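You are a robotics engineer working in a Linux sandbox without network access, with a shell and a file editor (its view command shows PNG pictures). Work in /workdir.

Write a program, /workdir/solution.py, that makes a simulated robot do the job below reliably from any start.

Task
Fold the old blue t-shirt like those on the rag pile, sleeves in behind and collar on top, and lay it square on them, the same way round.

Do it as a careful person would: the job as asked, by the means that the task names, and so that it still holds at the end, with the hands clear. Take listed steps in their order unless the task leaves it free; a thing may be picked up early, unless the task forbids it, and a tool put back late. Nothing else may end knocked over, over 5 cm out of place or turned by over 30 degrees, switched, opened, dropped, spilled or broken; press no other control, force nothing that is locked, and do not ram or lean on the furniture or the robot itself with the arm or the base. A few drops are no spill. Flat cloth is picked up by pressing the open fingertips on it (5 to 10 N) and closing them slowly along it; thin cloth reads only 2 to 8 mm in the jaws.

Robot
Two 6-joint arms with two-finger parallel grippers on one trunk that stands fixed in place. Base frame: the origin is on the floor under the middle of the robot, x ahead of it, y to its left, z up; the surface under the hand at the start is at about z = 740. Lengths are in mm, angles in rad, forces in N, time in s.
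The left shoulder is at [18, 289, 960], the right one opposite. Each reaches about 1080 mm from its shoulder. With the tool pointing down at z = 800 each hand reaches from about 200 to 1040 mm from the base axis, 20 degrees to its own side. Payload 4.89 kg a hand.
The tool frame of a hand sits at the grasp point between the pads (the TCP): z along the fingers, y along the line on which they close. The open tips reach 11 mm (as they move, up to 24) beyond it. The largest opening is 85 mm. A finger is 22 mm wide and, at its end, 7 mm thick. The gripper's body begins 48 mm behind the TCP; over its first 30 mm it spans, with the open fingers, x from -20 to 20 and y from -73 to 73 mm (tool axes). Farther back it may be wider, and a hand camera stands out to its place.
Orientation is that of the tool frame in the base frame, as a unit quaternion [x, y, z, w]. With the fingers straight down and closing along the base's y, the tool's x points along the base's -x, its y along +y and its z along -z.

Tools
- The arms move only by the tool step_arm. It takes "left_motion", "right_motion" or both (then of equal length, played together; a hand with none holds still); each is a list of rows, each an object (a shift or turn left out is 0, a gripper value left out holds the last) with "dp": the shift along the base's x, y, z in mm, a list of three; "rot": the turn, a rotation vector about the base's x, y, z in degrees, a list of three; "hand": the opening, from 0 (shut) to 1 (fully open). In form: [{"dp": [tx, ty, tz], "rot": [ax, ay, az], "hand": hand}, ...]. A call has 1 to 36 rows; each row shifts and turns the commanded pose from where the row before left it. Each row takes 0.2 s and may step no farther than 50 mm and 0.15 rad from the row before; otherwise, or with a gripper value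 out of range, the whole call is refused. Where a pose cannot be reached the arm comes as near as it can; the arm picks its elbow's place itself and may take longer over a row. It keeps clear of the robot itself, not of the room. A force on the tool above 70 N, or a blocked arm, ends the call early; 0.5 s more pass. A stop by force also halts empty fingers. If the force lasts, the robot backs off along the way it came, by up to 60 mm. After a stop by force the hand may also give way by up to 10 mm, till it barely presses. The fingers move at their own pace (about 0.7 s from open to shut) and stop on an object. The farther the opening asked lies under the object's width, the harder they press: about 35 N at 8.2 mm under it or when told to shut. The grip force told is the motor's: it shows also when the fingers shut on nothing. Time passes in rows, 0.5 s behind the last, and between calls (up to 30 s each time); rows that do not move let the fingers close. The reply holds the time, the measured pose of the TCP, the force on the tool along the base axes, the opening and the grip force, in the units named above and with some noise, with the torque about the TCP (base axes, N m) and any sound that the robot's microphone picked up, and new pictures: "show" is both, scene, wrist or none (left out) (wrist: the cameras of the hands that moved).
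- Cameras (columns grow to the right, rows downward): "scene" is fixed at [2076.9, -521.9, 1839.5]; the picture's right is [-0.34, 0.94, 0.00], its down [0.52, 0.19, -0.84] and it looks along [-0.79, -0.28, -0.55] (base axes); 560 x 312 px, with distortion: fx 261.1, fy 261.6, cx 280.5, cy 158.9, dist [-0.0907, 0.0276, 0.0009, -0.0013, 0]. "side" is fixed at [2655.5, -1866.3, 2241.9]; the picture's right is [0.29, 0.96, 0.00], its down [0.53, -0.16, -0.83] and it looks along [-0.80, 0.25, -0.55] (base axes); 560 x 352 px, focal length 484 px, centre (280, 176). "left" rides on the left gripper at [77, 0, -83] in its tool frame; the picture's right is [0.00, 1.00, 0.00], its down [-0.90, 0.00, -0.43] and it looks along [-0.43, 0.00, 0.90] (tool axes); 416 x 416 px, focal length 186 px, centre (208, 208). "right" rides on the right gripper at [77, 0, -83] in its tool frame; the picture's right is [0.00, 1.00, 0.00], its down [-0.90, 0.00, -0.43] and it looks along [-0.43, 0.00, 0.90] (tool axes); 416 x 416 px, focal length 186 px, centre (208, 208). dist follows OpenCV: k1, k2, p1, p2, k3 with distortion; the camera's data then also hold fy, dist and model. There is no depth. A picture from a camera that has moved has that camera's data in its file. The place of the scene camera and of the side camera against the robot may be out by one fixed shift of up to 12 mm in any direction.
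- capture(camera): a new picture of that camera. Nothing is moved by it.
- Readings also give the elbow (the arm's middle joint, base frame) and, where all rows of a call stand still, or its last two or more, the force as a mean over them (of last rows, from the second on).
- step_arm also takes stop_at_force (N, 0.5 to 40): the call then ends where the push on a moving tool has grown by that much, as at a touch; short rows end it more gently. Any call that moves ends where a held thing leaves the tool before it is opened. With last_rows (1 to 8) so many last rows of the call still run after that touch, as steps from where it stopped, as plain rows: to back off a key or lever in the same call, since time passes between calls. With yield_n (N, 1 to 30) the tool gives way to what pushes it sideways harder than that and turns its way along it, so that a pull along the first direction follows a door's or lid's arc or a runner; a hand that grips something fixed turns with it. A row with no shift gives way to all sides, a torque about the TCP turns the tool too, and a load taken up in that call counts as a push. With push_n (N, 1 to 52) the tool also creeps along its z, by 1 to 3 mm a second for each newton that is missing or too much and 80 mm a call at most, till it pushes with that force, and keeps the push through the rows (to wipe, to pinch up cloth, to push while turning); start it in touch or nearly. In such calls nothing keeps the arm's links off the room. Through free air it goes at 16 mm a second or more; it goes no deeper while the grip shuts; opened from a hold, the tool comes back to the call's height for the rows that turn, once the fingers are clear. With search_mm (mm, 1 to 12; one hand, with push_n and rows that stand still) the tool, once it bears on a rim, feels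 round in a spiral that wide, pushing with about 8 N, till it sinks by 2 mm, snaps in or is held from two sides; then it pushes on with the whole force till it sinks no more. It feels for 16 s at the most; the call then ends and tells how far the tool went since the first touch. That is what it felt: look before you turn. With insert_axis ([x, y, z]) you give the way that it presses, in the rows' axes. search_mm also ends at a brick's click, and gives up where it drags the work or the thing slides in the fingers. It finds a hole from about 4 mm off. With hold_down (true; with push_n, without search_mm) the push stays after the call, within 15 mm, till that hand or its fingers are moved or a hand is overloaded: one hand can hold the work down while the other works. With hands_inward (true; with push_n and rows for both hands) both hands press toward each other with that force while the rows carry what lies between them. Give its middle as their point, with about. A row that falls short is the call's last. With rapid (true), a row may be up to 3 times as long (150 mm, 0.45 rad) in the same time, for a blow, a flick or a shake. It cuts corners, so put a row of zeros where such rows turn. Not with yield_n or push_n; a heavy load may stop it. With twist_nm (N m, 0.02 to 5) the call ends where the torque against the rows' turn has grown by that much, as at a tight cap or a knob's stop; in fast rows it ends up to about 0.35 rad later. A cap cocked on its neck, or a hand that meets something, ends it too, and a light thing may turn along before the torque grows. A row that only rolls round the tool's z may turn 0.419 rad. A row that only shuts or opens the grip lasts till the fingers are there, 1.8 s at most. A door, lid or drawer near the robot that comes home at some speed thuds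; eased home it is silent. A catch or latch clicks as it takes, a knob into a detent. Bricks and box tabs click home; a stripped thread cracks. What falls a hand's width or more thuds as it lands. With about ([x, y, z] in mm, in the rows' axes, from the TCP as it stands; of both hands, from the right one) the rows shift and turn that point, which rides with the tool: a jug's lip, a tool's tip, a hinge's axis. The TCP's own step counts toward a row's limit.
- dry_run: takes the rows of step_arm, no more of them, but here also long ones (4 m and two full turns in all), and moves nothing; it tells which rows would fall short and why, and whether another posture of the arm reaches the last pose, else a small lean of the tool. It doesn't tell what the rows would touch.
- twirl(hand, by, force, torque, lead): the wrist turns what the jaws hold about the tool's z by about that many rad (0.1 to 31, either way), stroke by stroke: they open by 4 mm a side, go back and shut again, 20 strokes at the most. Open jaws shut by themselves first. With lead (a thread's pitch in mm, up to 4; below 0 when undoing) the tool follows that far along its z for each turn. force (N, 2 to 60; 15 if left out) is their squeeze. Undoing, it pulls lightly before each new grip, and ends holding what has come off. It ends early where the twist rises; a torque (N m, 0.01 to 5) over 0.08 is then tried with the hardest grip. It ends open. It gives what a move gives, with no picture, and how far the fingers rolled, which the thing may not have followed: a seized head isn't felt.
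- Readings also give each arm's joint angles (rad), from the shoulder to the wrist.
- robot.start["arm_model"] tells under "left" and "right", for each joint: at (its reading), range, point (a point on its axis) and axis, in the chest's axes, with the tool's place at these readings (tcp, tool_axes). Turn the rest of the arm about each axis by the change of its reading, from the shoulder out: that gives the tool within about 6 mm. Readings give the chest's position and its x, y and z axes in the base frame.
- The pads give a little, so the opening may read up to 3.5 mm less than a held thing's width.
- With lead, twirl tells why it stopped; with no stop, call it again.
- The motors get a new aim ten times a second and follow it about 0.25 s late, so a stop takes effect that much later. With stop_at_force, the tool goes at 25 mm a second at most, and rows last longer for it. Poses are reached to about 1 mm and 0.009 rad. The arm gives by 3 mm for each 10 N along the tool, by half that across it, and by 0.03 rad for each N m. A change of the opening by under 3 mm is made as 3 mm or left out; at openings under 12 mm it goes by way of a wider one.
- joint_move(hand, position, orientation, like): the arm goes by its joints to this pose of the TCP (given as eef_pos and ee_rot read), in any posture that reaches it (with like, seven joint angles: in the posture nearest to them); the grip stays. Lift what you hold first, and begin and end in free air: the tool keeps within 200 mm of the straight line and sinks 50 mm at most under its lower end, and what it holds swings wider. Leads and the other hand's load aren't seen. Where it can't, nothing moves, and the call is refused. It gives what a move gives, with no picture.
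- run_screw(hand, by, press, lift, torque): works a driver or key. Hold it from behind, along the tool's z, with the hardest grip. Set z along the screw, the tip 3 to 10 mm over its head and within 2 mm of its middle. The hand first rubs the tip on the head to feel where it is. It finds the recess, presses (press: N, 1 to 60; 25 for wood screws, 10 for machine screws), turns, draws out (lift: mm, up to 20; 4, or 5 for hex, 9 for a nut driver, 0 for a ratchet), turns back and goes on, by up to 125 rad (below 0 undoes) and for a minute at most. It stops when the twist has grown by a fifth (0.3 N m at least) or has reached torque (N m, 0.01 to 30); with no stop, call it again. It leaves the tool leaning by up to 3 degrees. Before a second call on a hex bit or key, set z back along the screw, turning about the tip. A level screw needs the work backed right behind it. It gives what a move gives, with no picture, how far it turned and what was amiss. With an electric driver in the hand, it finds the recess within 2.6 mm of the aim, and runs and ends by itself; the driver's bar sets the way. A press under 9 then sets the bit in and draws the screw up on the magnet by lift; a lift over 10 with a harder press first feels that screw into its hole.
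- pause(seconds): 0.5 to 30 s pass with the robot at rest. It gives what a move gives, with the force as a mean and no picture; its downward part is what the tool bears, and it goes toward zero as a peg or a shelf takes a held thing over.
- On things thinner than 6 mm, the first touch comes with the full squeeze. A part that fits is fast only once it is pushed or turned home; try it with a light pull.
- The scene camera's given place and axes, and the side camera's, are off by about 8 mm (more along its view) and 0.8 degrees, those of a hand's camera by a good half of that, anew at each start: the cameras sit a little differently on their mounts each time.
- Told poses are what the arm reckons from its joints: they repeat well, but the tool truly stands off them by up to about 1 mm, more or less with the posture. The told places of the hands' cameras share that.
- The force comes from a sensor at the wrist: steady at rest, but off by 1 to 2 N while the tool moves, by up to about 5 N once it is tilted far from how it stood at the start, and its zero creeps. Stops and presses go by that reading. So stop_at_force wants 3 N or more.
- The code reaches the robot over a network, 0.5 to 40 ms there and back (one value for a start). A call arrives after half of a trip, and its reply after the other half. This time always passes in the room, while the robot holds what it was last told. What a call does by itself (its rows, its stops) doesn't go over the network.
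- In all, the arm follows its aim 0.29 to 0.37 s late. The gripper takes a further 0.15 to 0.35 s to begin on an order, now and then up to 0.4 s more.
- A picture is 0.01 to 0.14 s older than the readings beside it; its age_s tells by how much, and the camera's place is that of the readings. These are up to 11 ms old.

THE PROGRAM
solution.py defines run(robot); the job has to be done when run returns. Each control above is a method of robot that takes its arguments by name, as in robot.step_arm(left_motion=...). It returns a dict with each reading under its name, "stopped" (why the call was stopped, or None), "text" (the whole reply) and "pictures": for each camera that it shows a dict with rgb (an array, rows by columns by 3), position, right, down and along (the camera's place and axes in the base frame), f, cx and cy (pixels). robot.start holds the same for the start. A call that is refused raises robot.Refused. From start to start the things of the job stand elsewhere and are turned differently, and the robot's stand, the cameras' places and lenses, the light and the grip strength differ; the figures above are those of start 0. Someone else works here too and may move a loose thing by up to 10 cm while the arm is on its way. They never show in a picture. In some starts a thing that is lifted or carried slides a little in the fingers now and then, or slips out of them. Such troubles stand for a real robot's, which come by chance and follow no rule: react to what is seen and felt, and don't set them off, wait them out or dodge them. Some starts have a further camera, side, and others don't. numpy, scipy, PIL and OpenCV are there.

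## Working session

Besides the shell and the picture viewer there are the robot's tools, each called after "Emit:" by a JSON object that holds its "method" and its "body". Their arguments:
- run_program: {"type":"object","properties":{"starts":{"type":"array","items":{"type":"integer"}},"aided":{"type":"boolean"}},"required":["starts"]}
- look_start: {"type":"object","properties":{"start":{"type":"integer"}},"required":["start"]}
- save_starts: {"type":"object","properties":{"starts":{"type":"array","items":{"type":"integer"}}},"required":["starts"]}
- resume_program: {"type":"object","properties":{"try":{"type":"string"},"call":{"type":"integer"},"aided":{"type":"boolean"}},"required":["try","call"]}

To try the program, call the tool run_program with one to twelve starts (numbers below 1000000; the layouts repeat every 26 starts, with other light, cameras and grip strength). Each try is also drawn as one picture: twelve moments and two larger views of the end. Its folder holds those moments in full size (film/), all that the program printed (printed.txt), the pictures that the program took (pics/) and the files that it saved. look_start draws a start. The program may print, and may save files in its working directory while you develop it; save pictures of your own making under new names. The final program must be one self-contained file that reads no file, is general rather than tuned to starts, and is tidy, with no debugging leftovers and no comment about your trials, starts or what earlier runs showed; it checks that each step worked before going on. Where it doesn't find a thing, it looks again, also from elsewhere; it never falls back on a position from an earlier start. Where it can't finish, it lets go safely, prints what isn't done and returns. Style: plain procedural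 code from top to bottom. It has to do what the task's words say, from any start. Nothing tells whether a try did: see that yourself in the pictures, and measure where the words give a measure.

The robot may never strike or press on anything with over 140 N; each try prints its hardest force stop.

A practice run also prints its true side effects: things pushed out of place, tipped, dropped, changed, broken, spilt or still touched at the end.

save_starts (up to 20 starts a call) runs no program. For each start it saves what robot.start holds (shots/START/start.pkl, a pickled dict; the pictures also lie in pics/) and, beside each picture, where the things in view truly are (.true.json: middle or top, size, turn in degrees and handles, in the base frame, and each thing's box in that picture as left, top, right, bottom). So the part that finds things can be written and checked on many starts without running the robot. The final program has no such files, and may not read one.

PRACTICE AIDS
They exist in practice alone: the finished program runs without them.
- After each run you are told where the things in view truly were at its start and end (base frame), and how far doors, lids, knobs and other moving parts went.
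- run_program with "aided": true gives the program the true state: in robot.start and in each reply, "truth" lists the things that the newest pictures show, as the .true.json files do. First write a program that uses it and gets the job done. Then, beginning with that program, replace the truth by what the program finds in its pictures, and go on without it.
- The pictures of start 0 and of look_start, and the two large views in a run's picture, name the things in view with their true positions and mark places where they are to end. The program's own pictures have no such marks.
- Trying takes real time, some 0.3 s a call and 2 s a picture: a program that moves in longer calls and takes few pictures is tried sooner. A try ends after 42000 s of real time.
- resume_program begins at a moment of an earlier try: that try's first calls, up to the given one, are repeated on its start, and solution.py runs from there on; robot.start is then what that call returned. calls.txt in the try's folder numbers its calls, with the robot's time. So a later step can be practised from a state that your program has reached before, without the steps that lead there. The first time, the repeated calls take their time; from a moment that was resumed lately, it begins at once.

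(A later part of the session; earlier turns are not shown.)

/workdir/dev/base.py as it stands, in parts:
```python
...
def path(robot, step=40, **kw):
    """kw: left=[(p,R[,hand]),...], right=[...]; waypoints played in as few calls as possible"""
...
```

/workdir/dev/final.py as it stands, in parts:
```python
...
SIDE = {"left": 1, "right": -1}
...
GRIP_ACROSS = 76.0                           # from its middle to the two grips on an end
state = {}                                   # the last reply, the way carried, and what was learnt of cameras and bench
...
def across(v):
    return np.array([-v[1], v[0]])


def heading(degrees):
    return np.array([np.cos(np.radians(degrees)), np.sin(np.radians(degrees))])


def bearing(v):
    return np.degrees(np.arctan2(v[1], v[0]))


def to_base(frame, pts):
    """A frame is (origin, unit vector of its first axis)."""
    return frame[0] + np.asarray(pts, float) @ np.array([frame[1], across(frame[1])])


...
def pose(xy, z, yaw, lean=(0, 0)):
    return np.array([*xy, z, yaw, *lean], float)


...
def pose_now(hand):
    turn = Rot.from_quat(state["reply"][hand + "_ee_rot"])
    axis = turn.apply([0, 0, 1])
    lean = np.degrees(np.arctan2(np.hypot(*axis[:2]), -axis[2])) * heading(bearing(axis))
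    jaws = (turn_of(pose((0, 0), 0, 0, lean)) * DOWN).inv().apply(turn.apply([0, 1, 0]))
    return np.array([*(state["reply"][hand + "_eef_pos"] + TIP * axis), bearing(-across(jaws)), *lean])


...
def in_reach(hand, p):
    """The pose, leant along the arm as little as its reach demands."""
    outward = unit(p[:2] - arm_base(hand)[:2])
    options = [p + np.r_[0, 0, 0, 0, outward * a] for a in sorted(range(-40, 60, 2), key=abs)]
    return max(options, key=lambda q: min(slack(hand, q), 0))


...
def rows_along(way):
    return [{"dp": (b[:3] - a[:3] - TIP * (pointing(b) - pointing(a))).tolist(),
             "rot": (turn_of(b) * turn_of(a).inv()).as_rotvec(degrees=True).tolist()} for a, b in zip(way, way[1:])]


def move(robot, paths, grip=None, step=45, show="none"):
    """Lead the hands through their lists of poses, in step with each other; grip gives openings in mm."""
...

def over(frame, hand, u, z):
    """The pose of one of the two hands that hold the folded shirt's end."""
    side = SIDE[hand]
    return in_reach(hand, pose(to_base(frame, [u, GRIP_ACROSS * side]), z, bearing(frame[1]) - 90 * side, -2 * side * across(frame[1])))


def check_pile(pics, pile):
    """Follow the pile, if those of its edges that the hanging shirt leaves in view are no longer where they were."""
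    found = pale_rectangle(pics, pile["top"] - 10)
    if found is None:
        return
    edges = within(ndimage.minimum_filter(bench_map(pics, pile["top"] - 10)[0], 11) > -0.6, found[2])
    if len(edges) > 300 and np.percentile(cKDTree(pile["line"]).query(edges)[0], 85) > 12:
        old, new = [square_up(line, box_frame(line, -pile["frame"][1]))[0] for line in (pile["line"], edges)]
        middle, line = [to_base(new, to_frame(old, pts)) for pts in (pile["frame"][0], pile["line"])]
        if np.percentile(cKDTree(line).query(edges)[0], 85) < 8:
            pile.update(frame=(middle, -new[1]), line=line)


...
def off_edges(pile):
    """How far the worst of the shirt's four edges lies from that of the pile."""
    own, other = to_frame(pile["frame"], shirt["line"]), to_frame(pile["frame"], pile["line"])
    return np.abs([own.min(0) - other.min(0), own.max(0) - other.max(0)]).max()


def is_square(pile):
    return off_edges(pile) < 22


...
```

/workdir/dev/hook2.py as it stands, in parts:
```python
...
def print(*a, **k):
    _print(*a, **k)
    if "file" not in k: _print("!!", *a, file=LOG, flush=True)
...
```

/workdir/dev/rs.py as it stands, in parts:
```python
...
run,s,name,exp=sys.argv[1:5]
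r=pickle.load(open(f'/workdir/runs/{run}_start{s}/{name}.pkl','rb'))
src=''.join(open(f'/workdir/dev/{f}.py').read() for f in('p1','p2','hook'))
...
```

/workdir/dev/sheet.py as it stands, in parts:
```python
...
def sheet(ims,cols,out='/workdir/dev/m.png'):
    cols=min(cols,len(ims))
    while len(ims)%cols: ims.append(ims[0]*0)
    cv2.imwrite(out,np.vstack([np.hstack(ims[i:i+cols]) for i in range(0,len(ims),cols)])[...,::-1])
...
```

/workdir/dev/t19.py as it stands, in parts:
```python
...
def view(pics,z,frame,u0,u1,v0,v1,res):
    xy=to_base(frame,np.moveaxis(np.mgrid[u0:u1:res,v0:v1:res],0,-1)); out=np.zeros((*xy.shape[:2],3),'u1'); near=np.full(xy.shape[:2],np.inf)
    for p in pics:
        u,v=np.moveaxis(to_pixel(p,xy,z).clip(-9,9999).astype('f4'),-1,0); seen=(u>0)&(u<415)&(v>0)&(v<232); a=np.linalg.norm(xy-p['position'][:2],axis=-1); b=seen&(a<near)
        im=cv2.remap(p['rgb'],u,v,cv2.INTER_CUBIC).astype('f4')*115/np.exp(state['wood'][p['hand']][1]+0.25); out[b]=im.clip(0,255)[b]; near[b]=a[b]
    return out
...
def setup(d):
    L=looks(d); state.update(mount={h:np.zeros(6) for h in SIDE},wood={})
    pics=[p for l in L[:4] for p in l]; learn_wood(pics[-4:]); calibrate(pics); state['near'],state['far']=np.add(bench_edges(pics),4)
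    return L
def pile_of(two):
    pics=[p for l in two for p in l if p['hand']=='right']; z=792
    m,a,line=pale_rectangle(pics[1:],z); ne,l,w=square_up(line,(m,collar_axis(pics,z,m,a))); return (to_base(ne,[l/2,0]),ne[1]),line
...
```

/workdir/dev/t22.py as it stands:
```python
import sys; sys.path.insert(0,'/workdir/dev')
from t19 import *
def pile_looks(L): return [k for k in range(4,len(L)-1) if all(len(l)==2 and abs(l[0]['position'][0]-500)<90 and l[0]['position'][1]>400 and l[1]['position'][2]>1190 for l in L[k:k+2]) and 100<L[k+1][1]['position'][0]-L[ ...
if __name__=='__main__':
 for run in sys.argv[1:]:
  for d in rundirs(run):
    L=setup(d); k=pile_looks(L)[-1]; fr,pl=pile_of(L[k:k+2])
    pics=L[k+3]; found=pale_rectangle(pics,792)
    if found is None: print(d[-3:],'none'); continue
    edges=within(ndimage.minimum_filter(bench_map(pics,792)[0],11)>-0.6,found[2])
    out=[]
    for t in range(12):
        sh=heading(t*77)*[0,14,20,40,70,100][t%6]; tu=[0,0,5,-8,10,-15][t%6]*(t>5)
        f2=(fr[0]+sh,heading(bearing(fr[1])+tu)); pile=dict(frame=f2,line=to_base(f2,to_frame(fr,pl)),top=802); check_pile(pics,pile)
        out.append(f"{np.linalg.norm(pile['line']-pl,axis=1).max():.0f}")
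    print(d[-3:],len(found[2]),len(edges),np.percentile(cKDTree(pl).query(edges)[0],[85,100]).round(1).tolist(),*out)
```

View /workdir/dev/m.png

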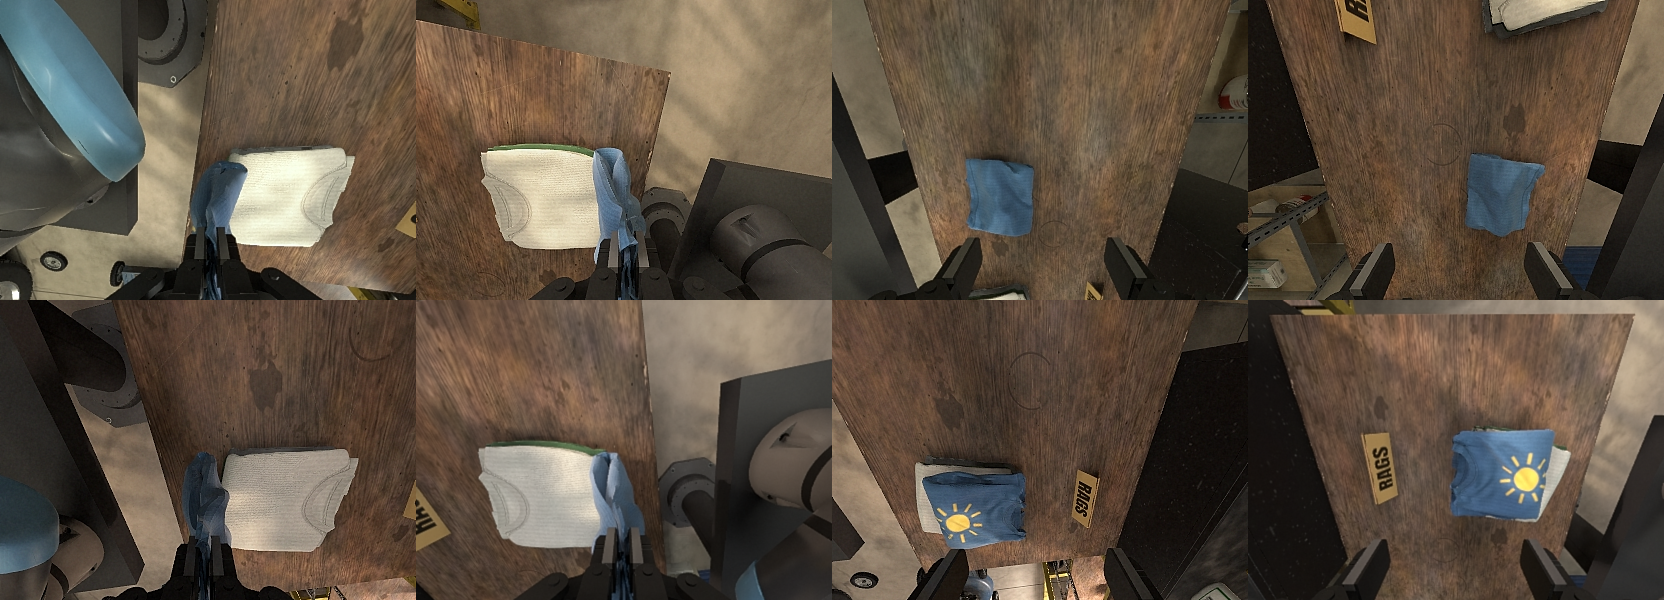

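Emit:
{"method": "run_program", "body": {"starts": [14], "aided": true}}

```text
start 14: the program ran to its end; ended at 5 s after 15 calls; force stops 0; side effects: none; picture: runs/027_start14/film.png
truly, at the start (base frame, mm): blue t-shirt middle [537.0, 28.0, 753.0], its own corners (two of the hem, then the upper outer ends) [[463.0, 147.0, 742.0], [502.0, -21.0, 741.0], [683.0, -81.0, 741.0], [526.0, 257.0, 742.0]], the middle of its top edge [671.0, 105.0, 758.0], 44% lying open; folded white t-shirt middle [459.0, -425.0, 792.0], turned -81.0 degrees; folded green t-shirt middle [466.0, -425.0, 771.0], turned -80.0 degrees; folded grey t-shirt middle [471.0, -418.0, 750.0], turned -83.0 degrees; cardboard sign middle [816.0, -385.0, 772.0], turned -90.0 degrees
truly, at the end (base frame, mm): blue t-shirt middle [537.0, 28.0, 753.0], its own corners (two of the hem, then the upper outer ends) [[463.0, 147.0, 742.0], [502.0, -21.0, 741.0], [683.0, -81.0, 741.0], [526.0, 257.0, 742.0]], the middle of its top edge [671.0, 105.0, 758.0], 44% lying open; folded white t-shirt middle [459.0, -425.0, 792.0], turned -81.0 degrees; folded green t-shirt middle [466.0, -425.0, 771.0], turned -80.0 degrees; folded grey t-shirt middle [471.0, -418.0, 750.0], turned -83.0 degrees
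(459, -425, 9) [32, 24] [[309.0, -372.0, 1017.0, -81.0, 0.0, -2.0], [333.0, -522.0, 1017.0, 99.0, -0.0, 2.0]] every row is in reach
(459, -425, 21) [5, 56] [[301.0, -404.0, 1017.0, -69.0, 1.0, -2.0], [356.0, -546.0, 1017.0, 111.0, -1.0, 2.0]] left hand would fall short: row 1, 2 (row 1: the arm would meet the other arm; short by 28.0 mm and 0.017 rad; no clear posture reaches the last pose from here)
(495, -410, -12) [65, 12] [[374.0, -307.0, 1017.0, -102.0, -0.0, -2.0], [342.0, -455.0, 1017.0, 78.0, 0.0, 2.0]] every row is in reach
(490, -416, -8) [57, 14] [[362.0, -321.0, 1017.0, -98.0, -0.0, -2.0], [341.0, -472.0, 1017.0, 82.0, 0.0, 2.0]] every row is in reach
(508, -431, 18) [3, 95] [[351.0, -402.0, 1017.0, -72.0, 1.0, -4.0], [398.0, -547.0, 1017.0, 108.0, -1.0, 2.0]] every row is in reach
(538, -470, 26) [9, 161] [[379.0, -463.0, 1017.0, -64.0, 6.0, -17.0], [445.0, -600.0, 1017.0, 116.0, -1.0, 2.0]] every row is in reach
(455, -304, 7) [141, 4] [[307.0, -246.0, 1017.0, -83.0, 0.0, -2.0], [325.0, -396.0, 1017.0, 97.0, -2.0, 2.0]] every row is in reach
(504, -361, 15) [61, 64] [[349.0, -324.0, 1017.0, -75.0, 1.0, -2.0], [388.0, -471.0, 1017.0, 105.0, -1.0, 2.0]] every row is in reach
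(689, -432, 25) [3, 261] [[530.0, -422.0, 1017.0, -65.0, 11.0, -19.0], [594.0, -560.0, 1017.0, 115.0, -1.0, 2.0]] every row is in reach
(603, -465, -5) [8, 141] [[470.0, -377.0, 1017.0, -95.0, 3.0, -9.0], [457.0, -529.0, 1017.0, 85.0, 0.0, 2.0]] every row is in reach
(440, -440, 10) [21, 15] [[289.0, -389.0, 1017.0, -80.0, 0.0, -2.0], [315.0, -539.0, 1017.0, 100.0, -0.0, 2.0]] left hand would fall short: row 2 (row 2: the arm would meet the other arm; short by 25.0 mm and 0.0 rad; no clear posture reaches the last pose from here)
(440, -440, -15) [61, 6] [[324.0, -330.0, 1017.0, -105.0, -1.0, -2.0], [285.0, -477.0, 1017.0, 75.0, -9.0, 4.0]] every row is in reach
(480, -470, 25) [9, 106] [[321.0, -460.0, 1017.0, -65.0, 4.0, -13.0], [385.0, -598.0, 1017.0, 115.0, -1.0, 2.0]] every row is in reach
(480, -470, 0) [3, 39] [[340.0, -394.0, 1017.0, -90.0, 0.0, -2.0], [340.0, -546.0, 1017.0, 90.0, 0.0, 2.0]] every row is in reach
```

```bash
cd /workdir && cp dev/final.py solution.py && cat > dev/t26.py <<'EOF'
import sys; sys.path.insert(0,'/workdir/dev')
from t22 import *
ims=[]
for a in sys.argv[1:]:
    run,s=a.split(':'); d=f'/workdir/runs/{run}_start{s}'; L=setup(d); ks=pile_looks(L); k=[k for k in ks if k>15][0]; fr,pl=pile_of(L[k:k+2])
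    for l,z in ((L[k+3],802),(L[k+4],818)):
      for p in l:
        res=1.5; im=view([p],z,fr,-220,170,-150,150,res)
        cv2.rectangle(im,(int((150-107.5)/res),int((220-122)/res)),(int((150+107.5)/res),int((220+122)/res)),(255,80,80),1)
        cv2.putText(im,s+p['hand'][0],(3,13),0,0.5,(255,255,0),1); ims.append(im)
sheet(ims,8)
EOF
python dev/t26.py 026:536 026:537 026:526 026:528 026:532 026:533 026:530 026:535
```

```text
(no output)
```

View /workdir/dev/m.png

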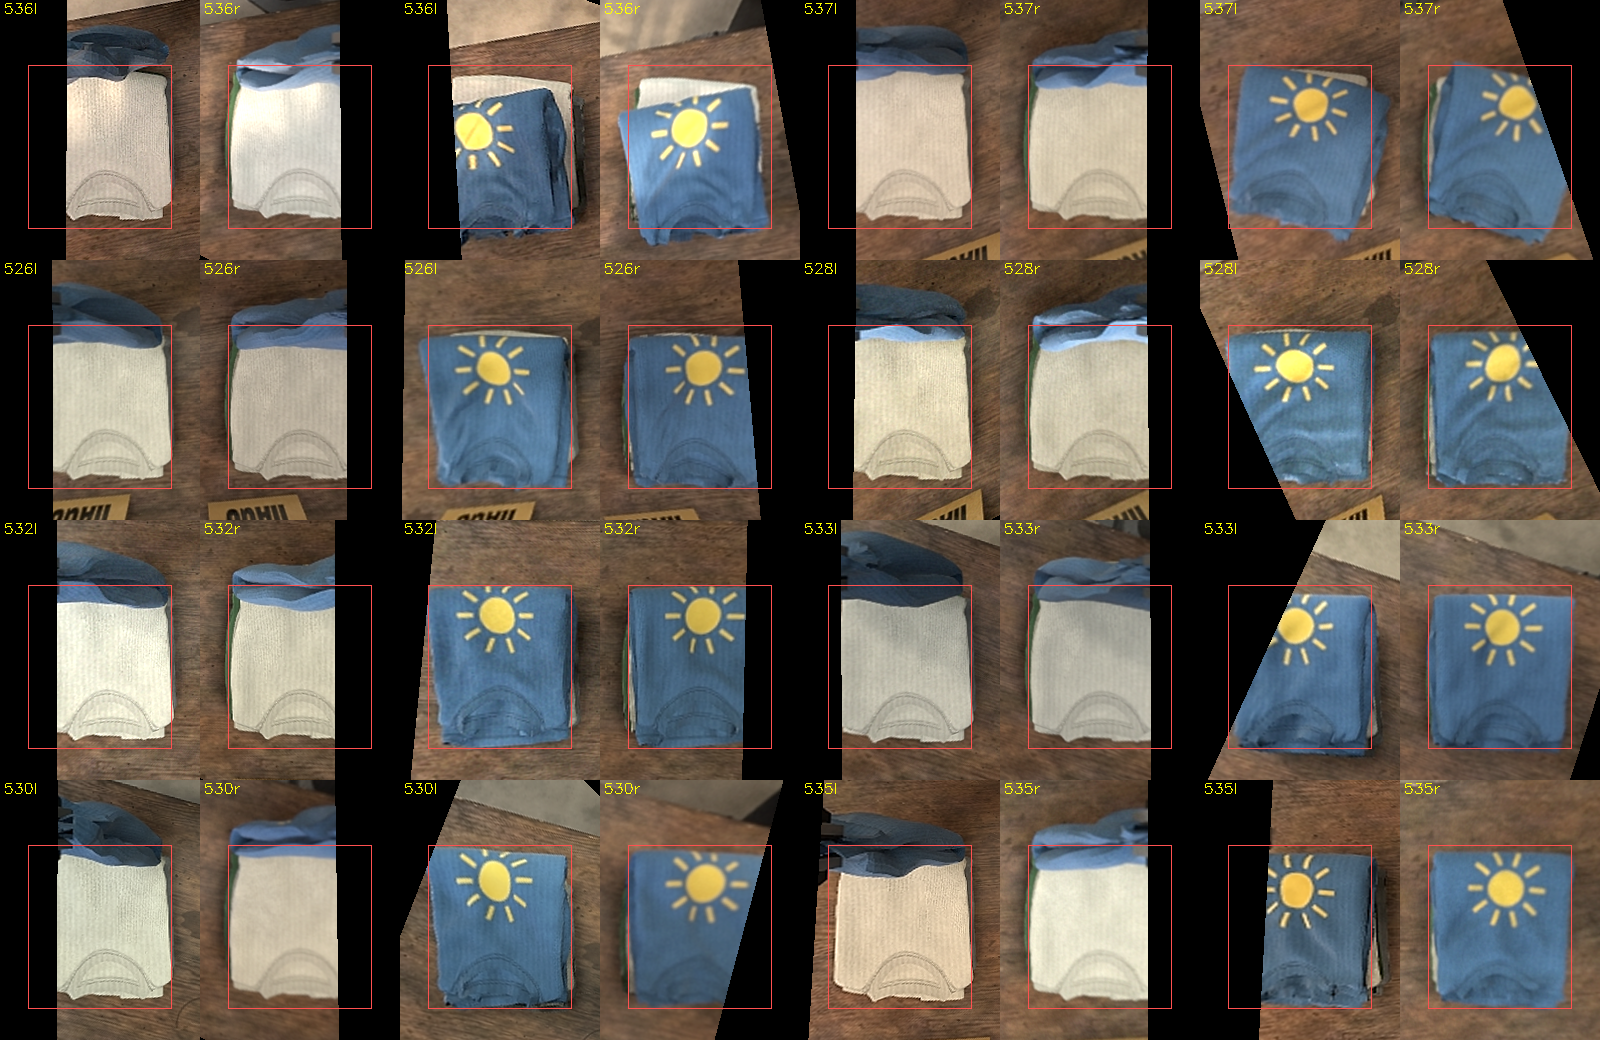

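```bash
cd /workdir && cp dev/final.py solution.py; cat >> solution.py <<'EOF'


def run(robot):
    state.update(reply=robot.start, mount={hand: np.zeros(6) for hand in SIDE}, wood={})
    mid = (np.array([480., -100.]), heading(0))
    move(robot, {h: [over(mid, h, 0, 1010)] for h in SIDE})
    def over2(frame, hand, u, z, lean):
        side = SIDE[hand]
        return in_reach(hand, pose(to_base(frame, [u, GRIP_ACROSS * side]), z, bearing(frame[1]) - 90 * side, -2 * side * across(frame[1]) - lean * frame[1]))
    for x, y, a in [(459,-425,9),(508,-431,18),(538,-470,26),(455,-304,7),(490,-416,-8),(450,-470,20),(450,-470,-20),(450,-300,-25)]:
      for ll, lr in ((0, 0), (8, 0), (8, 8), (15, 15)):
        out = []
        for f0 in (-140, -150, -160, -175, -190):
            fr = (np.array([x, y], float), heading(a)); hang, top, last = 185, 802, 80
            way = ((f0, hang + 25), (f0, hang - 10), (f0 + 0.4 * hang, 0.75 * hang))
            rows = {h + "_motion": rows_along([pose_now(h)] + [over2(fr, h, u, top + z, l) for u, z in way]) for h, l in zip(SIDE, (ll, lr))}
            t = robot.dry_run(**rows)["text"]
            out.append("ok" if t.startswith("every") else t[0] + ("A" if "other arm" in t else "?") + t.split("short by ")[-1].split(".")[0])
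        print((x, y, a), (ll, lr), *out)
EOF
```

```text
(no output)
```

Emit:
{"method": "run_program", "body": {"starts": [14], "aided": true}}

```text
start 14: the program ran to its end; ended at 13 s after 161 calls; force stops 0; side effects: none; picture: runs/028_start14/film.png
truly, at the start (base frame, mm): blue t-shirt middle [537.0, 28.0, 753.0], its own corners (two of the hem, then the upper outer ends) [[463.0, 147.0, 742.0], [502.0, -21.0, 741.0], [683.0, -81.0, 741.0], [526.0, 257.0, 742.0]], the middle of its top edge [671.0, 105.0, 758.0], 44% lying open; folded white t-shirt middle [459.0, -425.0, 792.0], turned -81.0 degrees; folded green t-shirt middle [466.0, -425.0, 771.0], turned -80.0 degrees; folded grey t-shirt middle [471.0, -418.0, 750.0], turned -83.0 degrees; cardboard sign middle [816.0, -385.0, 772.0], turned -90.0 degrees
truly, at the end (base frame, mm): blue t-shirt middle [537.0, 28.0, 753.0], its own corners (two of the hem, then the upper outer ends) [[463.0, 147.0, 742.0], [502.0, -21.0, 741.0], [683.0, -81.0, 741.0], [526.0, 257.0, 742.0]], the middle of its top edge [671.0, 105.0, 758.0], 44% lying open; folded white t-shirt middle [459.0, -425.0, 792.0], turned -81.0 degrees; folded green t-shirt middle [466.0, -425.0, 771.0], turned -80.0 degrees; folded grey t-shirt middle [471.0, -418.0, 750.0], turned -83.0 degrees
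(459, -425, 9) (0, 0) ok ok ok lA4 lA13
(459, -425, 9) (8, 0) ok ok ok lA17 lA4
(459, -425, 9) (8, 8) ok ok ok ok lA22
(459, -425, 9) (15, 15) ok ok ok ok ok
(508, -431, 18) (0, 0) ok ok lA9 lA19 lA76
(508, -431, 18) (8, 0) ok ok ok ok ok
(508, -431, 18) (8, 8) ok ok ok ok ok
(508, -431, 18) (15, 15) ok ok ok ok ok
(538, -470, 26) (0, 0) ok ok ok ok ok
(538, -470, 26) (8, 0) ok ok ok ok ok
(538, -470, 26) (8, 8) ok ok ok ok ok
(538, -470, 26) (15, 15) ok ok ok ok ok
(455, -304, 7) (0, 0) ok ok ok ok ok
(455, -304, 7) (8, 0) ok ok ok ok ok
(455, -304, 7) (8, 8) ok ok ok ok ok
(455, -304, 7) (15, 15) ok ok ok ok ok
(490, -416, -8) (0, 0) ok ok ok ok ok
(490, -416, -8) (8, 0) ok ok ok ok ok
(490, -416, -8) (8, 8) ok ok ok ok ok
(490, -416, -8) (15, 15) ok ok ok ok ok
(450, -470, 20) (0, 0) lA13 lA22 lA7 rA81 lA73
(450, -470, 20) (8, 0) ok ok ok ok ok
(450, -470, 20) (8, 8) ok ok ok lA13 lA22
(450, -470, 20) (15, 15) ok ok ok ok ok
(450, -470, -20) (0, 0) ok ok ok ok ok
(450, -470, -20) (8, 0) ok ok ok ok ok
(450, -470, -20) (8, 8) ok ok ok ok ok
(450, -470, -20) (15, 15) ok ok ok ok ok
(450, -300, -25) (0, 0) ok ok ok ok ok
(450, -300, -25) (8, 0) ok ok ok ok ok
(450, -300, -25) (8, 8) ok ok ok ok ok
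(450, -300, -25) (15, 15) ok ok ok ok ok
```

```bash
cd /workdir && python - <<'EOF'
s=open('dev/final.py').read()
old=s[s.index("def over("):s.index("def check_pile")]
new='''def over(frame, hand, u, z):
    """The pose of one of the two hands that hold the folded shirt's end; near the robot, the wrists lean away from it."""
    side = SIDE[hand]
    xy = to_base(frame, [u, GRIP_ACROSS * side])
    lean = -2 * side * across(frame[1]) - [np.clip((420 - xy[0]) / 6, 0, 15), 0]
    return in_reach(hand, pose(xy, z, bearing(frame[1]) - 90 * side, lean))


'''
s=s.replace(old,new).replace("return off_edges(pile) < 22","return off_edges(pile) < 20")
open('dev/final.py','w').write(s)
EOF
cp dev/final.py solution.py; cat >> solution.py <<'EOF'


def run(robot):
    state.update(reply=robot.start, mount={hand: np.zeros(6) for hand in SIDE}, wood={})
    mid = (np.array([500., 50.]), heading(-4))
    move(robot, {h: [over(mid, h, 0, 1010)] for h in SIDE})
    P = [(599,-401,2),(614,-366,-18),(455,-304,7),(530,-405,-4),(534,-420,1),(538,-470,26),(649,-359,-6),(636,-308,10),(628,-234,-27),(689,-432,25),(504,-361,15),(651,-440,19),(600,-328,0),(508,-431,18),(459,-425,9),(603,-465,-5),(495,-410,-12),(616,-338,-20),(684,-291,16),(584,-423,-14),(620,-331,-5),(576,-355,24),(560,-294,-8),(644,-357,2),(490,-416,-8),(554,-395,-5),(450,-470,25),(450,-470,-25),(450,-300,-25),(450,-300,25),(700,-470,25),(700,-470,-25)]
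    for x, y, a in P:
        out = []
        for f0 in (-138, -165):
            fr = (np.array([x, y], float), heading(a)); hang, top, last = 195, 802, 85
            way = ((f0, hang + 25), (f0, hang - 10), (f0 + 0.4 * hang, 0.75 * hang), (last - 0.25 * hang, 0.3 * hang), (last, 18), (last + 60, 20), (last + 60, 130))
            rows = {h + "_motion": rows_along([pose_now(h)] + [over(fr, h, u, top + z) for u, z in way]) for h in SIDE}
            t = robot.dry_run(**rows)["text"]
            out.append("ok" if t.startswith("every") else t[:160])
        if out != ["ok", "ok"]: print((x, y, a), *out)
    print("checked", len(P))
EOF
```

```text
(no output)
```

Emit:
{"method": "run_program", "body": {"starts": [14], "aided": true}}

```text
start 14: the program ran to its end; ended at 9 s after 65 calls; force stops 0; side effects: none; picture: runs/029_start14/film.png
truly, at the start (base frame, mm): blue t-shirt middle [537.0, 28.0, 753.0], its own corners (two of the hem, then the upper outer ends) [[463.0, 147.0, 742.0], [502.0, -21.0, 741.0], [683.0, -81.0, 741.0], [526.0, 257.0, 742.0]], the middle of its top edge [671.0, 105.0, 758.0], 44% lying open; folded white t-shirt middle [459.0, -425.0, 792.0], turned -81.0 degrees; folded green t-shirt middle [466.0, -425.0, 771.0], turned -80.0 degrees; folded grey t-shirt middle [471.0, -418.0, 750.0], turned -83.0 degrees; cardboard sign middle [816.0, -385.0, 772.0], turned -90.0 degrees
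truly, at the end (base frame, mm): blue t-shirt middle [537.0, 28.0, 753.0], its own corners (two of the hem, then the upper outer ends) [[463.0, 147.0, 742.0], [502.0, -21.0, 741.0], [683.0, -81.0, 741.0], [526.0, 257.0, 742.0]], the middle of its top edge [671.0, 105.0, 758.0], 44% lying open
(700, -470, -25) left hand would fall short: row 5, 6, 7 (row 5: joint 3 at its end (1 is at the shoulder); short by 50.0 mm and 0.052 rad; no clear posture reaches the last pos left hand would fall short: row 5, 6, 7 (row 5: joint 3 at its end (1 is at the shoulder); short by 50.0 mm and 0.052 rad; no clear posture reaches the last pos
checked 32
```

```bash
cd /workdir && cp dev/final.py solution.py && python dev/mock.py 024_start85 | tail -2
```

```text
The shirt lies folded on the pile, within 12 mm of its edges.
```

Emit:
{"method": "run_program", "body": {"starts": [538,539,540,541,542,543,544,545,555,557,560,563]}}

```text
start 538: the program ran to its end; ended at 173 s after 71 calls; force stops 0; side effects: none; picture: runs/030_start538/film.png
truly, at the start (base frame, mm): blue t-shirt middle [689.0, 72.0, 753.0], its own corners (two of the hem, then the upper outer ends) [[584.0, 165.0, 742.0], [670.0, 15.0, 741.0], [860.0, 8.0, 741.0], [615.0, 289.0, 742.0]], the middle of its top edge [797.0, 183.0, 758.0], 44% lying open; folded white t-shirt middle [684.0, -291.0, 792.0], turned -74.0 degrees; folded green t-shirt middle [691.0, -292.0, 771.0], turned -73.0 degrees; folded grey t-shirt middle [695.0, -283.0, 750.0], turned -75.0 degrees
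truly, at the end (base frame, mm): blue t-shirt middle [678.0, -294.0, 814.0], its own corners (two of the hem, then the upper outer ends) [[774.0, -234.0, 812.0], [805.0, -311.0, 813.0], [687.0, -241.0, 812.0], [678.0, -315.0, 819.0]], the middle of its top edge [778.0, -269.0, 809.0], 28% lying open; folded white t-shirt middle [684.0, -291.0, 792.0], turned -74.0 degrees; folded green t-shirt middle [691.0, -292.0, 771.0], turned -73.0 degrees; folded grey t-shirt middle [695.0, -283.0, 750.0], turned -75.0 degrees
The shirt lies folded on the pile, within 7 mm of its edges.

start 539: the program ran to its end; ended at 182 s after 71 calls; force stops 0; side effects: none; picture: runs/030_start539/film.png
truly, at the start (base frame, mm): blue t-shirt middle [597.0, -30.0, 753.0], its own corners (two of the hem, then the upper outer ends) [[536.0, 96.0, 742.0], [557.0, -75.0, 741.0], [730.0, -154.0, 741.0], [611.0, 199.0, 742.0]], the middle of its top edge [739.0, 32.0, 758.0], 44% lying open; folded white t-shirt middle [584.0, -423.0, 792.0], turned -104.0 degrees; folded green t-shirt middle [584.0, -438.0, 771.0], turned -102.0 degrees; folded grey t-shirt middle [591.0, -431.0, 750.0], turned -105.0 degrees; cardboard sign middle [916.0, -385.0, 772.0], turned -90.0 degrees
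truly, at the end (base frame, mm): blue t-shirt middle [578.0, -420.0, 814.0], its own corners (two of the hem, then the upper outer ends) [[703.0, -418.0, 815.0], [681.0, -478.0, 817.0], [592.0, -367.0, 813.0], [570.0, -477.0, 817.0]], the middle of its top edge [677.0, -448.0, 808.0], 28% lying open; folded white t-shirt middle [584.0, -423.0, 792.0], turned -104.0 degrees; folded green t-shirt middle [584.0, -438.0, 771.0], turned -102.0 degrees; folded grey t-shirt middle [591.0, -431.0, 750.0], turned -105.0 degrees
The shirt lies folded on the pile, within 13 mm of its edges.

start 540: the program ran to its end; ended at 177 s after 71 calls; force stops 0; side effects: none; picture: runs/030_start540/film.png
truly, at the start (base frame, mm): blue t-shirt middle [652.0, -83.0, 753.0], its own corners (two of the hem, then the upper outer ends) [[575.0, 34.0, 742.0], [618.0, -133.0, 741.0], [800.0, -189.0, 741.0], [636.0, 146.0, 742.0]], the middle of its top edge [785.0, -3.0, 758.0], 44% lying open; folded white t-shirt middle [620.0, -331.0, 792.0], turned -95.0 degrees; folded green t-shirt middle [621.0, -340.0, 771.0], turned -93.0 degrees; folded grey t-shirt middle [627.0, -336.0, 750.0], turned -96.0 degrees
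truly, at the end (base frame, mm): blue t-shirt middle [614.0, -327.0, 814.0], its own corners (two of the hem, then the upper outer ends) [[717.0, -317.0, 819.0], [736.0, -363.0, 817.0], [625.0, -277.0, 811.0], [612.0, -382.0, 818.0]], the middle of its top edge [719.0, -339.0, 819.0], 27% lying open; folded white t-shirt middle [620.0, -331.0, 792.0], turned -95.0 degrees; folded green t-shirt middle [621.0, -340.0, 771.0], turned -93.0 degrees; folded grey t-shirt middle [627.0, -336.0, 750.0], turned -96.0 degrees
The shirt lies folded on the pile, within 7 mm of its edges.

start 541: the program ran to its end; ended at 179 s after 71 calls; force stops 0; side effects: none; picture: runs/030_start541/film.png
truly, at the start (base frame, mm): blue t-shirt middle [507.0, -5.0, 753.0], its own corners (two of the hem, then the upper outer ends) [[473.0, 131.0, 742.0], [459.0, -41.0, 741.0], [613.0, -153.0, 741.0], [567.0, 216.0, 742.0]], the middle of its top edge [659.0, 27.0, 758.0], 44% lying open; folded white t-shirt middle [575.0, -355.0, 792.0], turned -66.0 degrees; folded green t-shirt middle [581.0, -361.0, 771.0], turned -65.0 degrees; folded grey t-shirt middle [584.0, -353.0, 750.0], turned -67.0 degrees; cardboard sign middle [815.0, -435.0, 772.0], turned -90.0 degrees
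truly, at the end (base frame, mm): blue t-shirt middle [558.0, -361.0, 815.0], its own corners (two of the hem, then the upper outer ends) [[651.0, -292.0, 816.0], [668.0, -343.0, 822.0], [541.0, -306.0, 811.0], [586.0, -409.0, 815.0]], the middle of its top edge [658.0, -318.0, 817.0], 27% lying open; folded white t-shirt middle [575.0, -355.0, 792.0], turned -66.0 degrees; folded green t-shirt middle [581.0, -361.0, 771.0], turned -65.0 degrees; folded grey t-shirt middle [584.0, -353.0, 750.0], turned -67.0 degrees; cardboard sign middle [815.0, -435.0, 772.0], turned -90.0 degrees
The shirt lies folded on the pile, within 11 mm of its edges.

start 542: the program ran to its end; ended at 175 s after 71 calls; force stops 0; side effects: none; picture: runs/030_start542/film.png
truly, at the start (base frame, mm): blue t-shirt middle [475.0, 55.0, 753.0], its own corners (two of the hem, then the upper outer ends) [[398.0, 173.0, 742.0], [441.0, 5.0, 741.0], [622.0, -52.0, 741.0], [461.0, 283.0, 742.0]], the middle of its top edge [608.0, 133.0, 758.0], 44% lying open; folded white t-shirt middle [560.0, -294.0, 792.0], turned -98.0 degrees; folded green t-shirt middle [562.0, -306.0, 771.0], turned -96.0 degrees; cardboard sign middle [816.0, -335.0, 772.0], turned -90.0 degrees; folded grey t-shirt middle [568.0, -303.0, 750.0], turned -99.0 degrees
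truly, at the end (base frame, mm): blue t-shirt middle [551.0, -295.0, 814.0], its own corners (two of the hem, then the upper outer ends) [[673.0, -282.0, 813.0], [629.0, -360.0, 816.0], [544.0, -248.0, 811.0], [558.0, -345.0, 817.0]], the middle of its top edge [655.0, -303.0, 808.0], 27% lying open; folded white t-shirt middle [560.0, -294.0, 792.0], turned -98.0 degrees; folded green t-shirt middle [562.0, -306.0, 771.0], turned -96.0 degrees; folded grey t-shirt middle [568.0, -303.0, 750.0], turned -99.0 degrees; cardboard sign middle [816.0, -335.0, 772.0], turned -90.0 degrees
The shirt lies folded on the pile, within 8 mm of its edges.

start 543: the program ran to its end; ended at 175 s after 71 calls; force stops 0; side effects: none; picture: runs/030_start543/film.png
truly, at the start (base frame, mm): blue t-shirt middle [589.0, 14.0, 753.0], its own corners (two of the hem, then the upper outer ends) [[487.0, 111.0, 742.0], [567.0, -42.0, 741.0], [757.0, -55.0, 741.0], [522.0, 233.0, 742.0]], the middle of its top edge [700.0, 122.0, 758.0], 44% lying open; folded white t-shirt middle [644.0, -357.0, 792.0], turned -88.0 degrees; folded green t-shirt middle [651.0, -361.0, 771.0], turned -87.0 degrees; folded grey t-shirt middle [653.0, -357.0, 750.0], turned -90.0 degrees; cardboard sign middle [866.0, -385.0, 772.0], turned -90.0 degrees; knee pad middle [900.0, 505.0, 775.0], turned -82.0 degrees
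truly, at the end (base frame, mm): blue t-shirt middle [637.0, -361.0, 815.0], its own corners (two of the hem, then the upper outer ends) [[732.0, -312.0, 822.0], [736.0, -387.0, 810.0], [635.0, -303.0, 812.0], [644.0, -410.0, 825.0]], the middle of its top edge [733.0, -361.0, 819.0], 26% lying open; folded white t-shirt middle [644.0, -357.0, 792.0], turned -88.0 degrees; folded green t-shirt middle [651.0, -361.0, 771.0], turned -87.0 degrees; folded grey t-shirt middle [653.0, -357.0, 750.0], turned -90.0 degrees; cardboard sign middle [866.0, -385.0, 772.0], turned -90.0 degrees
The shirt lies folded on the pile, within 17 mm of its edges.

start 544: the program ran to its end; ended at 178 s after 71 calls; force stops 0; side effects: none; picture: runs/030_start544/film.png
truly, at the start (base frame, mm): blue t-shirt middle [532.0, -103.0, 753.0], its own corners (two of the hem, then the upper outer ends) [[506.0, 35.0, 742.0], [481.0, -136.0, 741.0], [627.0, -258.0, 741.0], [606.0, 114.0, 742.0]], the middle of its top edge [685.0, -81.0, 758.0], 44% lying open; folded white t-shirt middle [490.0, -416.0, 792.0], turned -98.0 degrees; folded green t-shirt middle [492.0, -428.0, 771.0], turned -97.0 degrees; folded grey t-shirt middle [498.0, -425.0, 750.0], turned -99.0 degrees; cardboard sign middle [816.0, -435.0, 772.0], turned -90.0 degrees
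truly, at the end (base frame, mm): blue t-shirt middle [479.0, -414.0, 814.0], its own corners (two of the hem, then the upper outer ends) [[594.0, -401.0, 812.0], [591.0, -468.0, 821.0], [501.0, -362.0, 811.0], [476.0, -463.0, 819.0]], the middle of its top edge [577.0, -436.0, 809.0], 27% lying open; folded white t-shirt middle [490.0, -416.0, 792.0], turned -98.0 degrees; folded green t-shirt middle [492.0, -428.0, 771.0], turned -97.0 degrees; folded grey t-shirt middle [498.0, -425.0, 750.0], turned -99.0 degrees; cardboard sign middle [816.0, -435.0, 772.0], turned -90.0 degrees
The shirt lies folded on the pile, within 8 mm of its edges.

start 545: the program ran to its end; ended at 180 s after 73 calls; force stops 0; side effects: none; picture: runs/030_start545/film.png
truly, at the start (base frame, mm): blue t-shirt middle [576.0, -35.0, 753.0], its own corners (two of the hem, then the upper outer ends) [[505.0, 86.0, 742.0], [540.0, -83.0, 741.0], [718.0, -148.0, 741.0], [571.0, 194.0, 742.0]], the middle of its top edge [712.0, 38.0, 758.0], 44% lying open; folded white t-shirt middle [554.0, -395.0, 792.0], turned -95.0 degrees; folded green t-shirt middle [556.0, -405.0, 771.0], turned -94.0 degrees; folded grey t-shirt middle [562.0, -401.0, 750.0], turned -96.0 degrees; cardboard sign middle [866.0, -385.0, 772.0], turned -90.0 degrees
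truly, at the end (base frame, mm): blue t-shirt middle [546.0, -390.0, 813.0], its own corners (two of the hem, then the upper outer ends) [[663.0, -374.0, 811.0], [657.0, -438.0, 821.0], [549.0, -337.0, 810.0], [543.0, -440.0, 821.0]], the middle of its top edge [650.0, -405.0, 808.0], 28% lying open; folded white t-shirt middle [554.0, -395.0, 792.0], turned -95.0 degrees; folded green t-shirt middle [556.0, -405.0, 771.0], turned -94.0 degrees; folded grey t-shirt middle [562.0, -401.0, 750.0], turned -96.0 degrees; cardboard sign middle [866.0, -385.0, 772.0], turned -90.0 degrees
The shirt lies folded on the pile, within 15 mm of its edges.

start 555: the program ran to its end; ended at 177 s after 73 calls; force stops 0; side effects: none; picture: runs/030_start555/film.png
truly, at the start (base frame, mm): blue t-shirt middle [573.0, -92.0, 753.0], its own corners (two of the hem, then the upper outer ends) [[512.0, 35.0, 742.0], [533.0, -137.0, 741.0], [705.0, -216.0, 741.0], [588.0, 137.0, 742.0]], the middle of its top edge [715.0, -31.0, 758.0], 44% lying open; folded white t-shirt middle [689.0, -432.0, 792.0], turned -65.0 degrees; folded green t-shirt middle [695.0, -438.0, 771.0], turned -64.0 degrees; folded grey t-shirt middle [697.0, -430.0, 750.0], turned -66.0 degrees; knee pad middle [950.0, 455.0, 775.0], turned -82.0 degrees
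truly, at the end (base frame, mm): blue t-shirt middle [687.0, -432.0, 816.0], its own corners (two of the hem, then the upper outer ends) [[783.0, -360.0, 813.0], [799.0, -417.0, 826.0], [681.0, -374.0, 812.0], [686.0, -425.0, 811.0]], the middle of its top edge [772.0, -407.0, 808.0], 27% lying open; folded white t-shirt middle [689.0, -432.0, 792.0], turned -65.0 degrees; folded green t-shirt middle [695.0, -438.0, 771.0], turned -64.0 degrees; folded grey t-shirt middle [697.0, -430.0, 750.0], turned -66.0 degrees
The shirt lies folded on the pile, within 13 mm of its edges.

start 557: the program ran to its end; ended at 169 s after 71 calls; force stops 0; side effects: none; picture: runs/030_start557/film.png
truly, at the start (base frame, mm): blue t-shirt middle [654.0, -103.0, 753.0], its own corners (two of the hem, then the upper outer ends) [[608.0, 30.0, 742.0], [609.0, -143.0, 741.0], [772.0, -241.0, 741.0], [694.0, 123.0, 742.0]], the middle of its top edge [802.0, -57.0, 758.0], 44% lying open; folded white t-shirt middle [651.0, -440.0, 792.0], turned -71.0 degrees; folded green t-shirt middle [657.0, -443.0, 771.0], turned -70.0 degrees; folded grey t-shirt middle [660.0, -433.0, 750.0], turned -73.0 degrees; cardboard sign middle [916.0, -435.0, 772.0], turned -90.0 degrees
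truly, at the end (base frame, mm): blue t-shirt middle [640.0, -445.0, 814.0], its own corners (two of the hem, then the upper outer ends) [[751.0, -372.0, 812.0], [770.0, -445.0, 822.0], [621.0, -392.0, 812.0], [660.0, -497.0, 818.0]], the middle of its top edge [734.0, -410.0, 808.0], 28% lying open; folded white t-shirt middle [651.0, -440.0, 792.0], turned -71.0 degrees; folded green t-shirt middle [657.0, -443.0, 771.0], turned -70.0 degrees; folded grey t-shirt middle [660.0, -433.0, 750.0], turned -73.0 degrees
The shirt lies folded on the pile, within 10 mm of its edges.

start 560: the program ran to its end; ended at 175 s after 71 calls; force stops 0; side effects: none; picture: runs/030_start560/film.png
truly, at the start (base frame, mm): blue t-shirt middle [537.0, 28.0, 753.0], its own corners (two of the hem, then the upper outer ends) [[463.0, 147.0, 742.0], [502.0, -21.0, 741.0], [683.0, -81.0, 741.0], [526.0, 257.0, 742.0]], the middle of its top edge [671.0, 105.0, 758.0], 44% lying open; folded white t-shirt middle [459.0, -425.0, 792.0], turned -81.0 degrees; knee pad middle [850.0, 505.0, 775.0], turned -82.0 degrees; folded green t-shirt middle [466.0, -425.0, 771.0], turned -80.0 degrees; folded grey t-shirt middle [471.0, -418.0, 750.0], turned -83.0 degrees; cardboard sign middle [816.0, -385.0, 772.0], turned -90.0 degrees
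truly, at the end (base frame, mm): blue t-shirt middle [448.0, -427.0, 814.0], its own corners (two of the hem, then the upper outer ends) [[561.0, -374.0, 818.0], [571.0, -445.0, 816.0], [444.0, -368.0, 811.0], [465.0, -482.0, 816.0]], the middle of its top edge [553.0, -413.0, 819.0], 27% lying open; folded white t-shirt middle [459.0, -425.0, 792.0], turned -81.0 degrees; folded green t-shirt middle [466.0, -425.0, 771.0], turned -80.0 degrees; folded grey t-shirt middle [471.0, -418.0, 750.0], turned -83.0 degrees; cardboard sign middle [816.0, -385.0, 772.0], turned -90.0 degrees
The shirt lies folded on the pile, within 7 mm of its edges.

start 563: the program ran to its end; ended at 173 s after 71 calls; force stops 0; side effects: none; picture: runs/030_start563/film.png
truly, at the start (base frame, mm): blue t-shirt middle [536.0, 6.0, 753.0], its own corners (two of the hem, then the upper outer ends) [[531.0, 146.0, 742.0], [481.0, -19.0, 741.0], [607.0, -161.0, 741.0], [642.0, 209.0, 742.0]], the middle of its top edge [691.0, 5.0, 758.0], 44% lying open; folded white t-shirt middle [616.0, -338.0, 792.0], turned -110.0 degrees; folded green t-shirt middle [616.0, -347.0, 771.0], turned -109.0 degrees; folded grey t-shirt middle [623.0, -341.0, 750.0], turned -112.0 degrees; cardboard sign middle [865.0, -335.0, 772.0], turned -90.0 degrees; knee pad middle [900.0, 555.0, 775.0], turned -82.0 degrees
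truly, at the end (base frame, mm): blue t-shirt middle [608.0, -332.0, 814.0], its own corners (two of the hem, then the upper outer ends) [[728.0, -347.0, 813.0], [702.0, -409.0, 822.0], [632.0, -274.0, 813.0], [597.0, -392.0, 818.0]], the middle of its top edge [704.0, -381.0, 809.0], 28% lying open; folded white t-shirt middle [617.0, -338.0, 792.0], turned -110.0 degrees; folded green t-shirt middle [616.0, -347.0, 771.0], turned -109.0 degrees; folded grey t-shirt middle [623.0, -341.0, 750.0], turned -112.0 degrees
The shirt lies folded on the pile, within 11 mm of its edges.
```

```bash
cd /workdir && cmp dev/final.py solution.py && cmp solution.py runs/030_start538/solution.py && rm -f dev/m.png dev/m1.png dev/m2.png && python dev/t19.py 030 && python - <<'EOF'
import cv2
im=cv2.imread('/workdir/dev/m.png'); h=im.shape[0]//2
cv2.imwrite('/workdir/dev/m1.png',im[:h]); cv2.imwrite('/workdir/dev/m2.png',im[h:])
EOF
```

```text
538 near 434 u -116.0 120.0 v -111.0 112.0 size [235. 223.] widths [222. 221. 213. 209. 208.] pile [-118. -105.] [118. 105.]
539 near 384 u -117.0 131.0 v -108.0 119.0 size [248. 227.] widths [217. 227. 220. 205. 200.] pile [-118. -105.] [118. 105.]
540 near 436 u -114.0 124.0 v -104.0 112.0 size [238. 217.] widths [211. 212. 207. 198. 193.] pile [-118. -105.] [118. 105.]
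541 near 284 u -122.0 107.0 v -112.0 113.0 size [229. 225.] widths [211. 225. 222. 209. 195.] pile [-117. -104.] [117. 104.]
542 near 284 u -116.0 118.0 v -113.0 111.0 size [234. 224.] widths [223. 221. 212. 196. 198.] pile [-119. -106.] [119. 105.]
543 near 334 u -116.0 130.0 v -123.0 107.0 size [246. 231.] widths [229. 227. 213. 196. 190.] pile [-118. -105.] [118. 105.]
544 near 284 u -122.0 119.0 v -108.0 116.0 size [241. 224.] widths [219. 222. 217. 210. 208.] pile [-119. -105.] [119. 105.]
545 near 334 u -115.0 126.0 v -104.0 128.0 size [241. 232.] widths [219. 232. 220. 215. 204.] pile [-121. -105.] [121. 106.]
555 near 386 u -105.0 127.0 v -102.0 116.0 size [232. 218.] widths [216. 216. 208. 198. 198.] pile [-119. -106.] [119. 106.]
557 near 382 u -116.0 124.0 v -108.0 117.0 size [241. 225.] widths [219. 225. 219. 205. 205.] pile [-118. -105.] [119. 106.]
560 near 284 u -123.0 124.0 v -106.0 114.0 size [248. 220.] widths [210. 219. 218. 209. 202.] pile [-120. -106.] [120. 104.]
563 near 332 u -121.0 125.0 v -110.0 116.0 size [246. 225.] widths [213. 224. 224. 213. 203.] pile [-118. -106.] [119. 105.]
```

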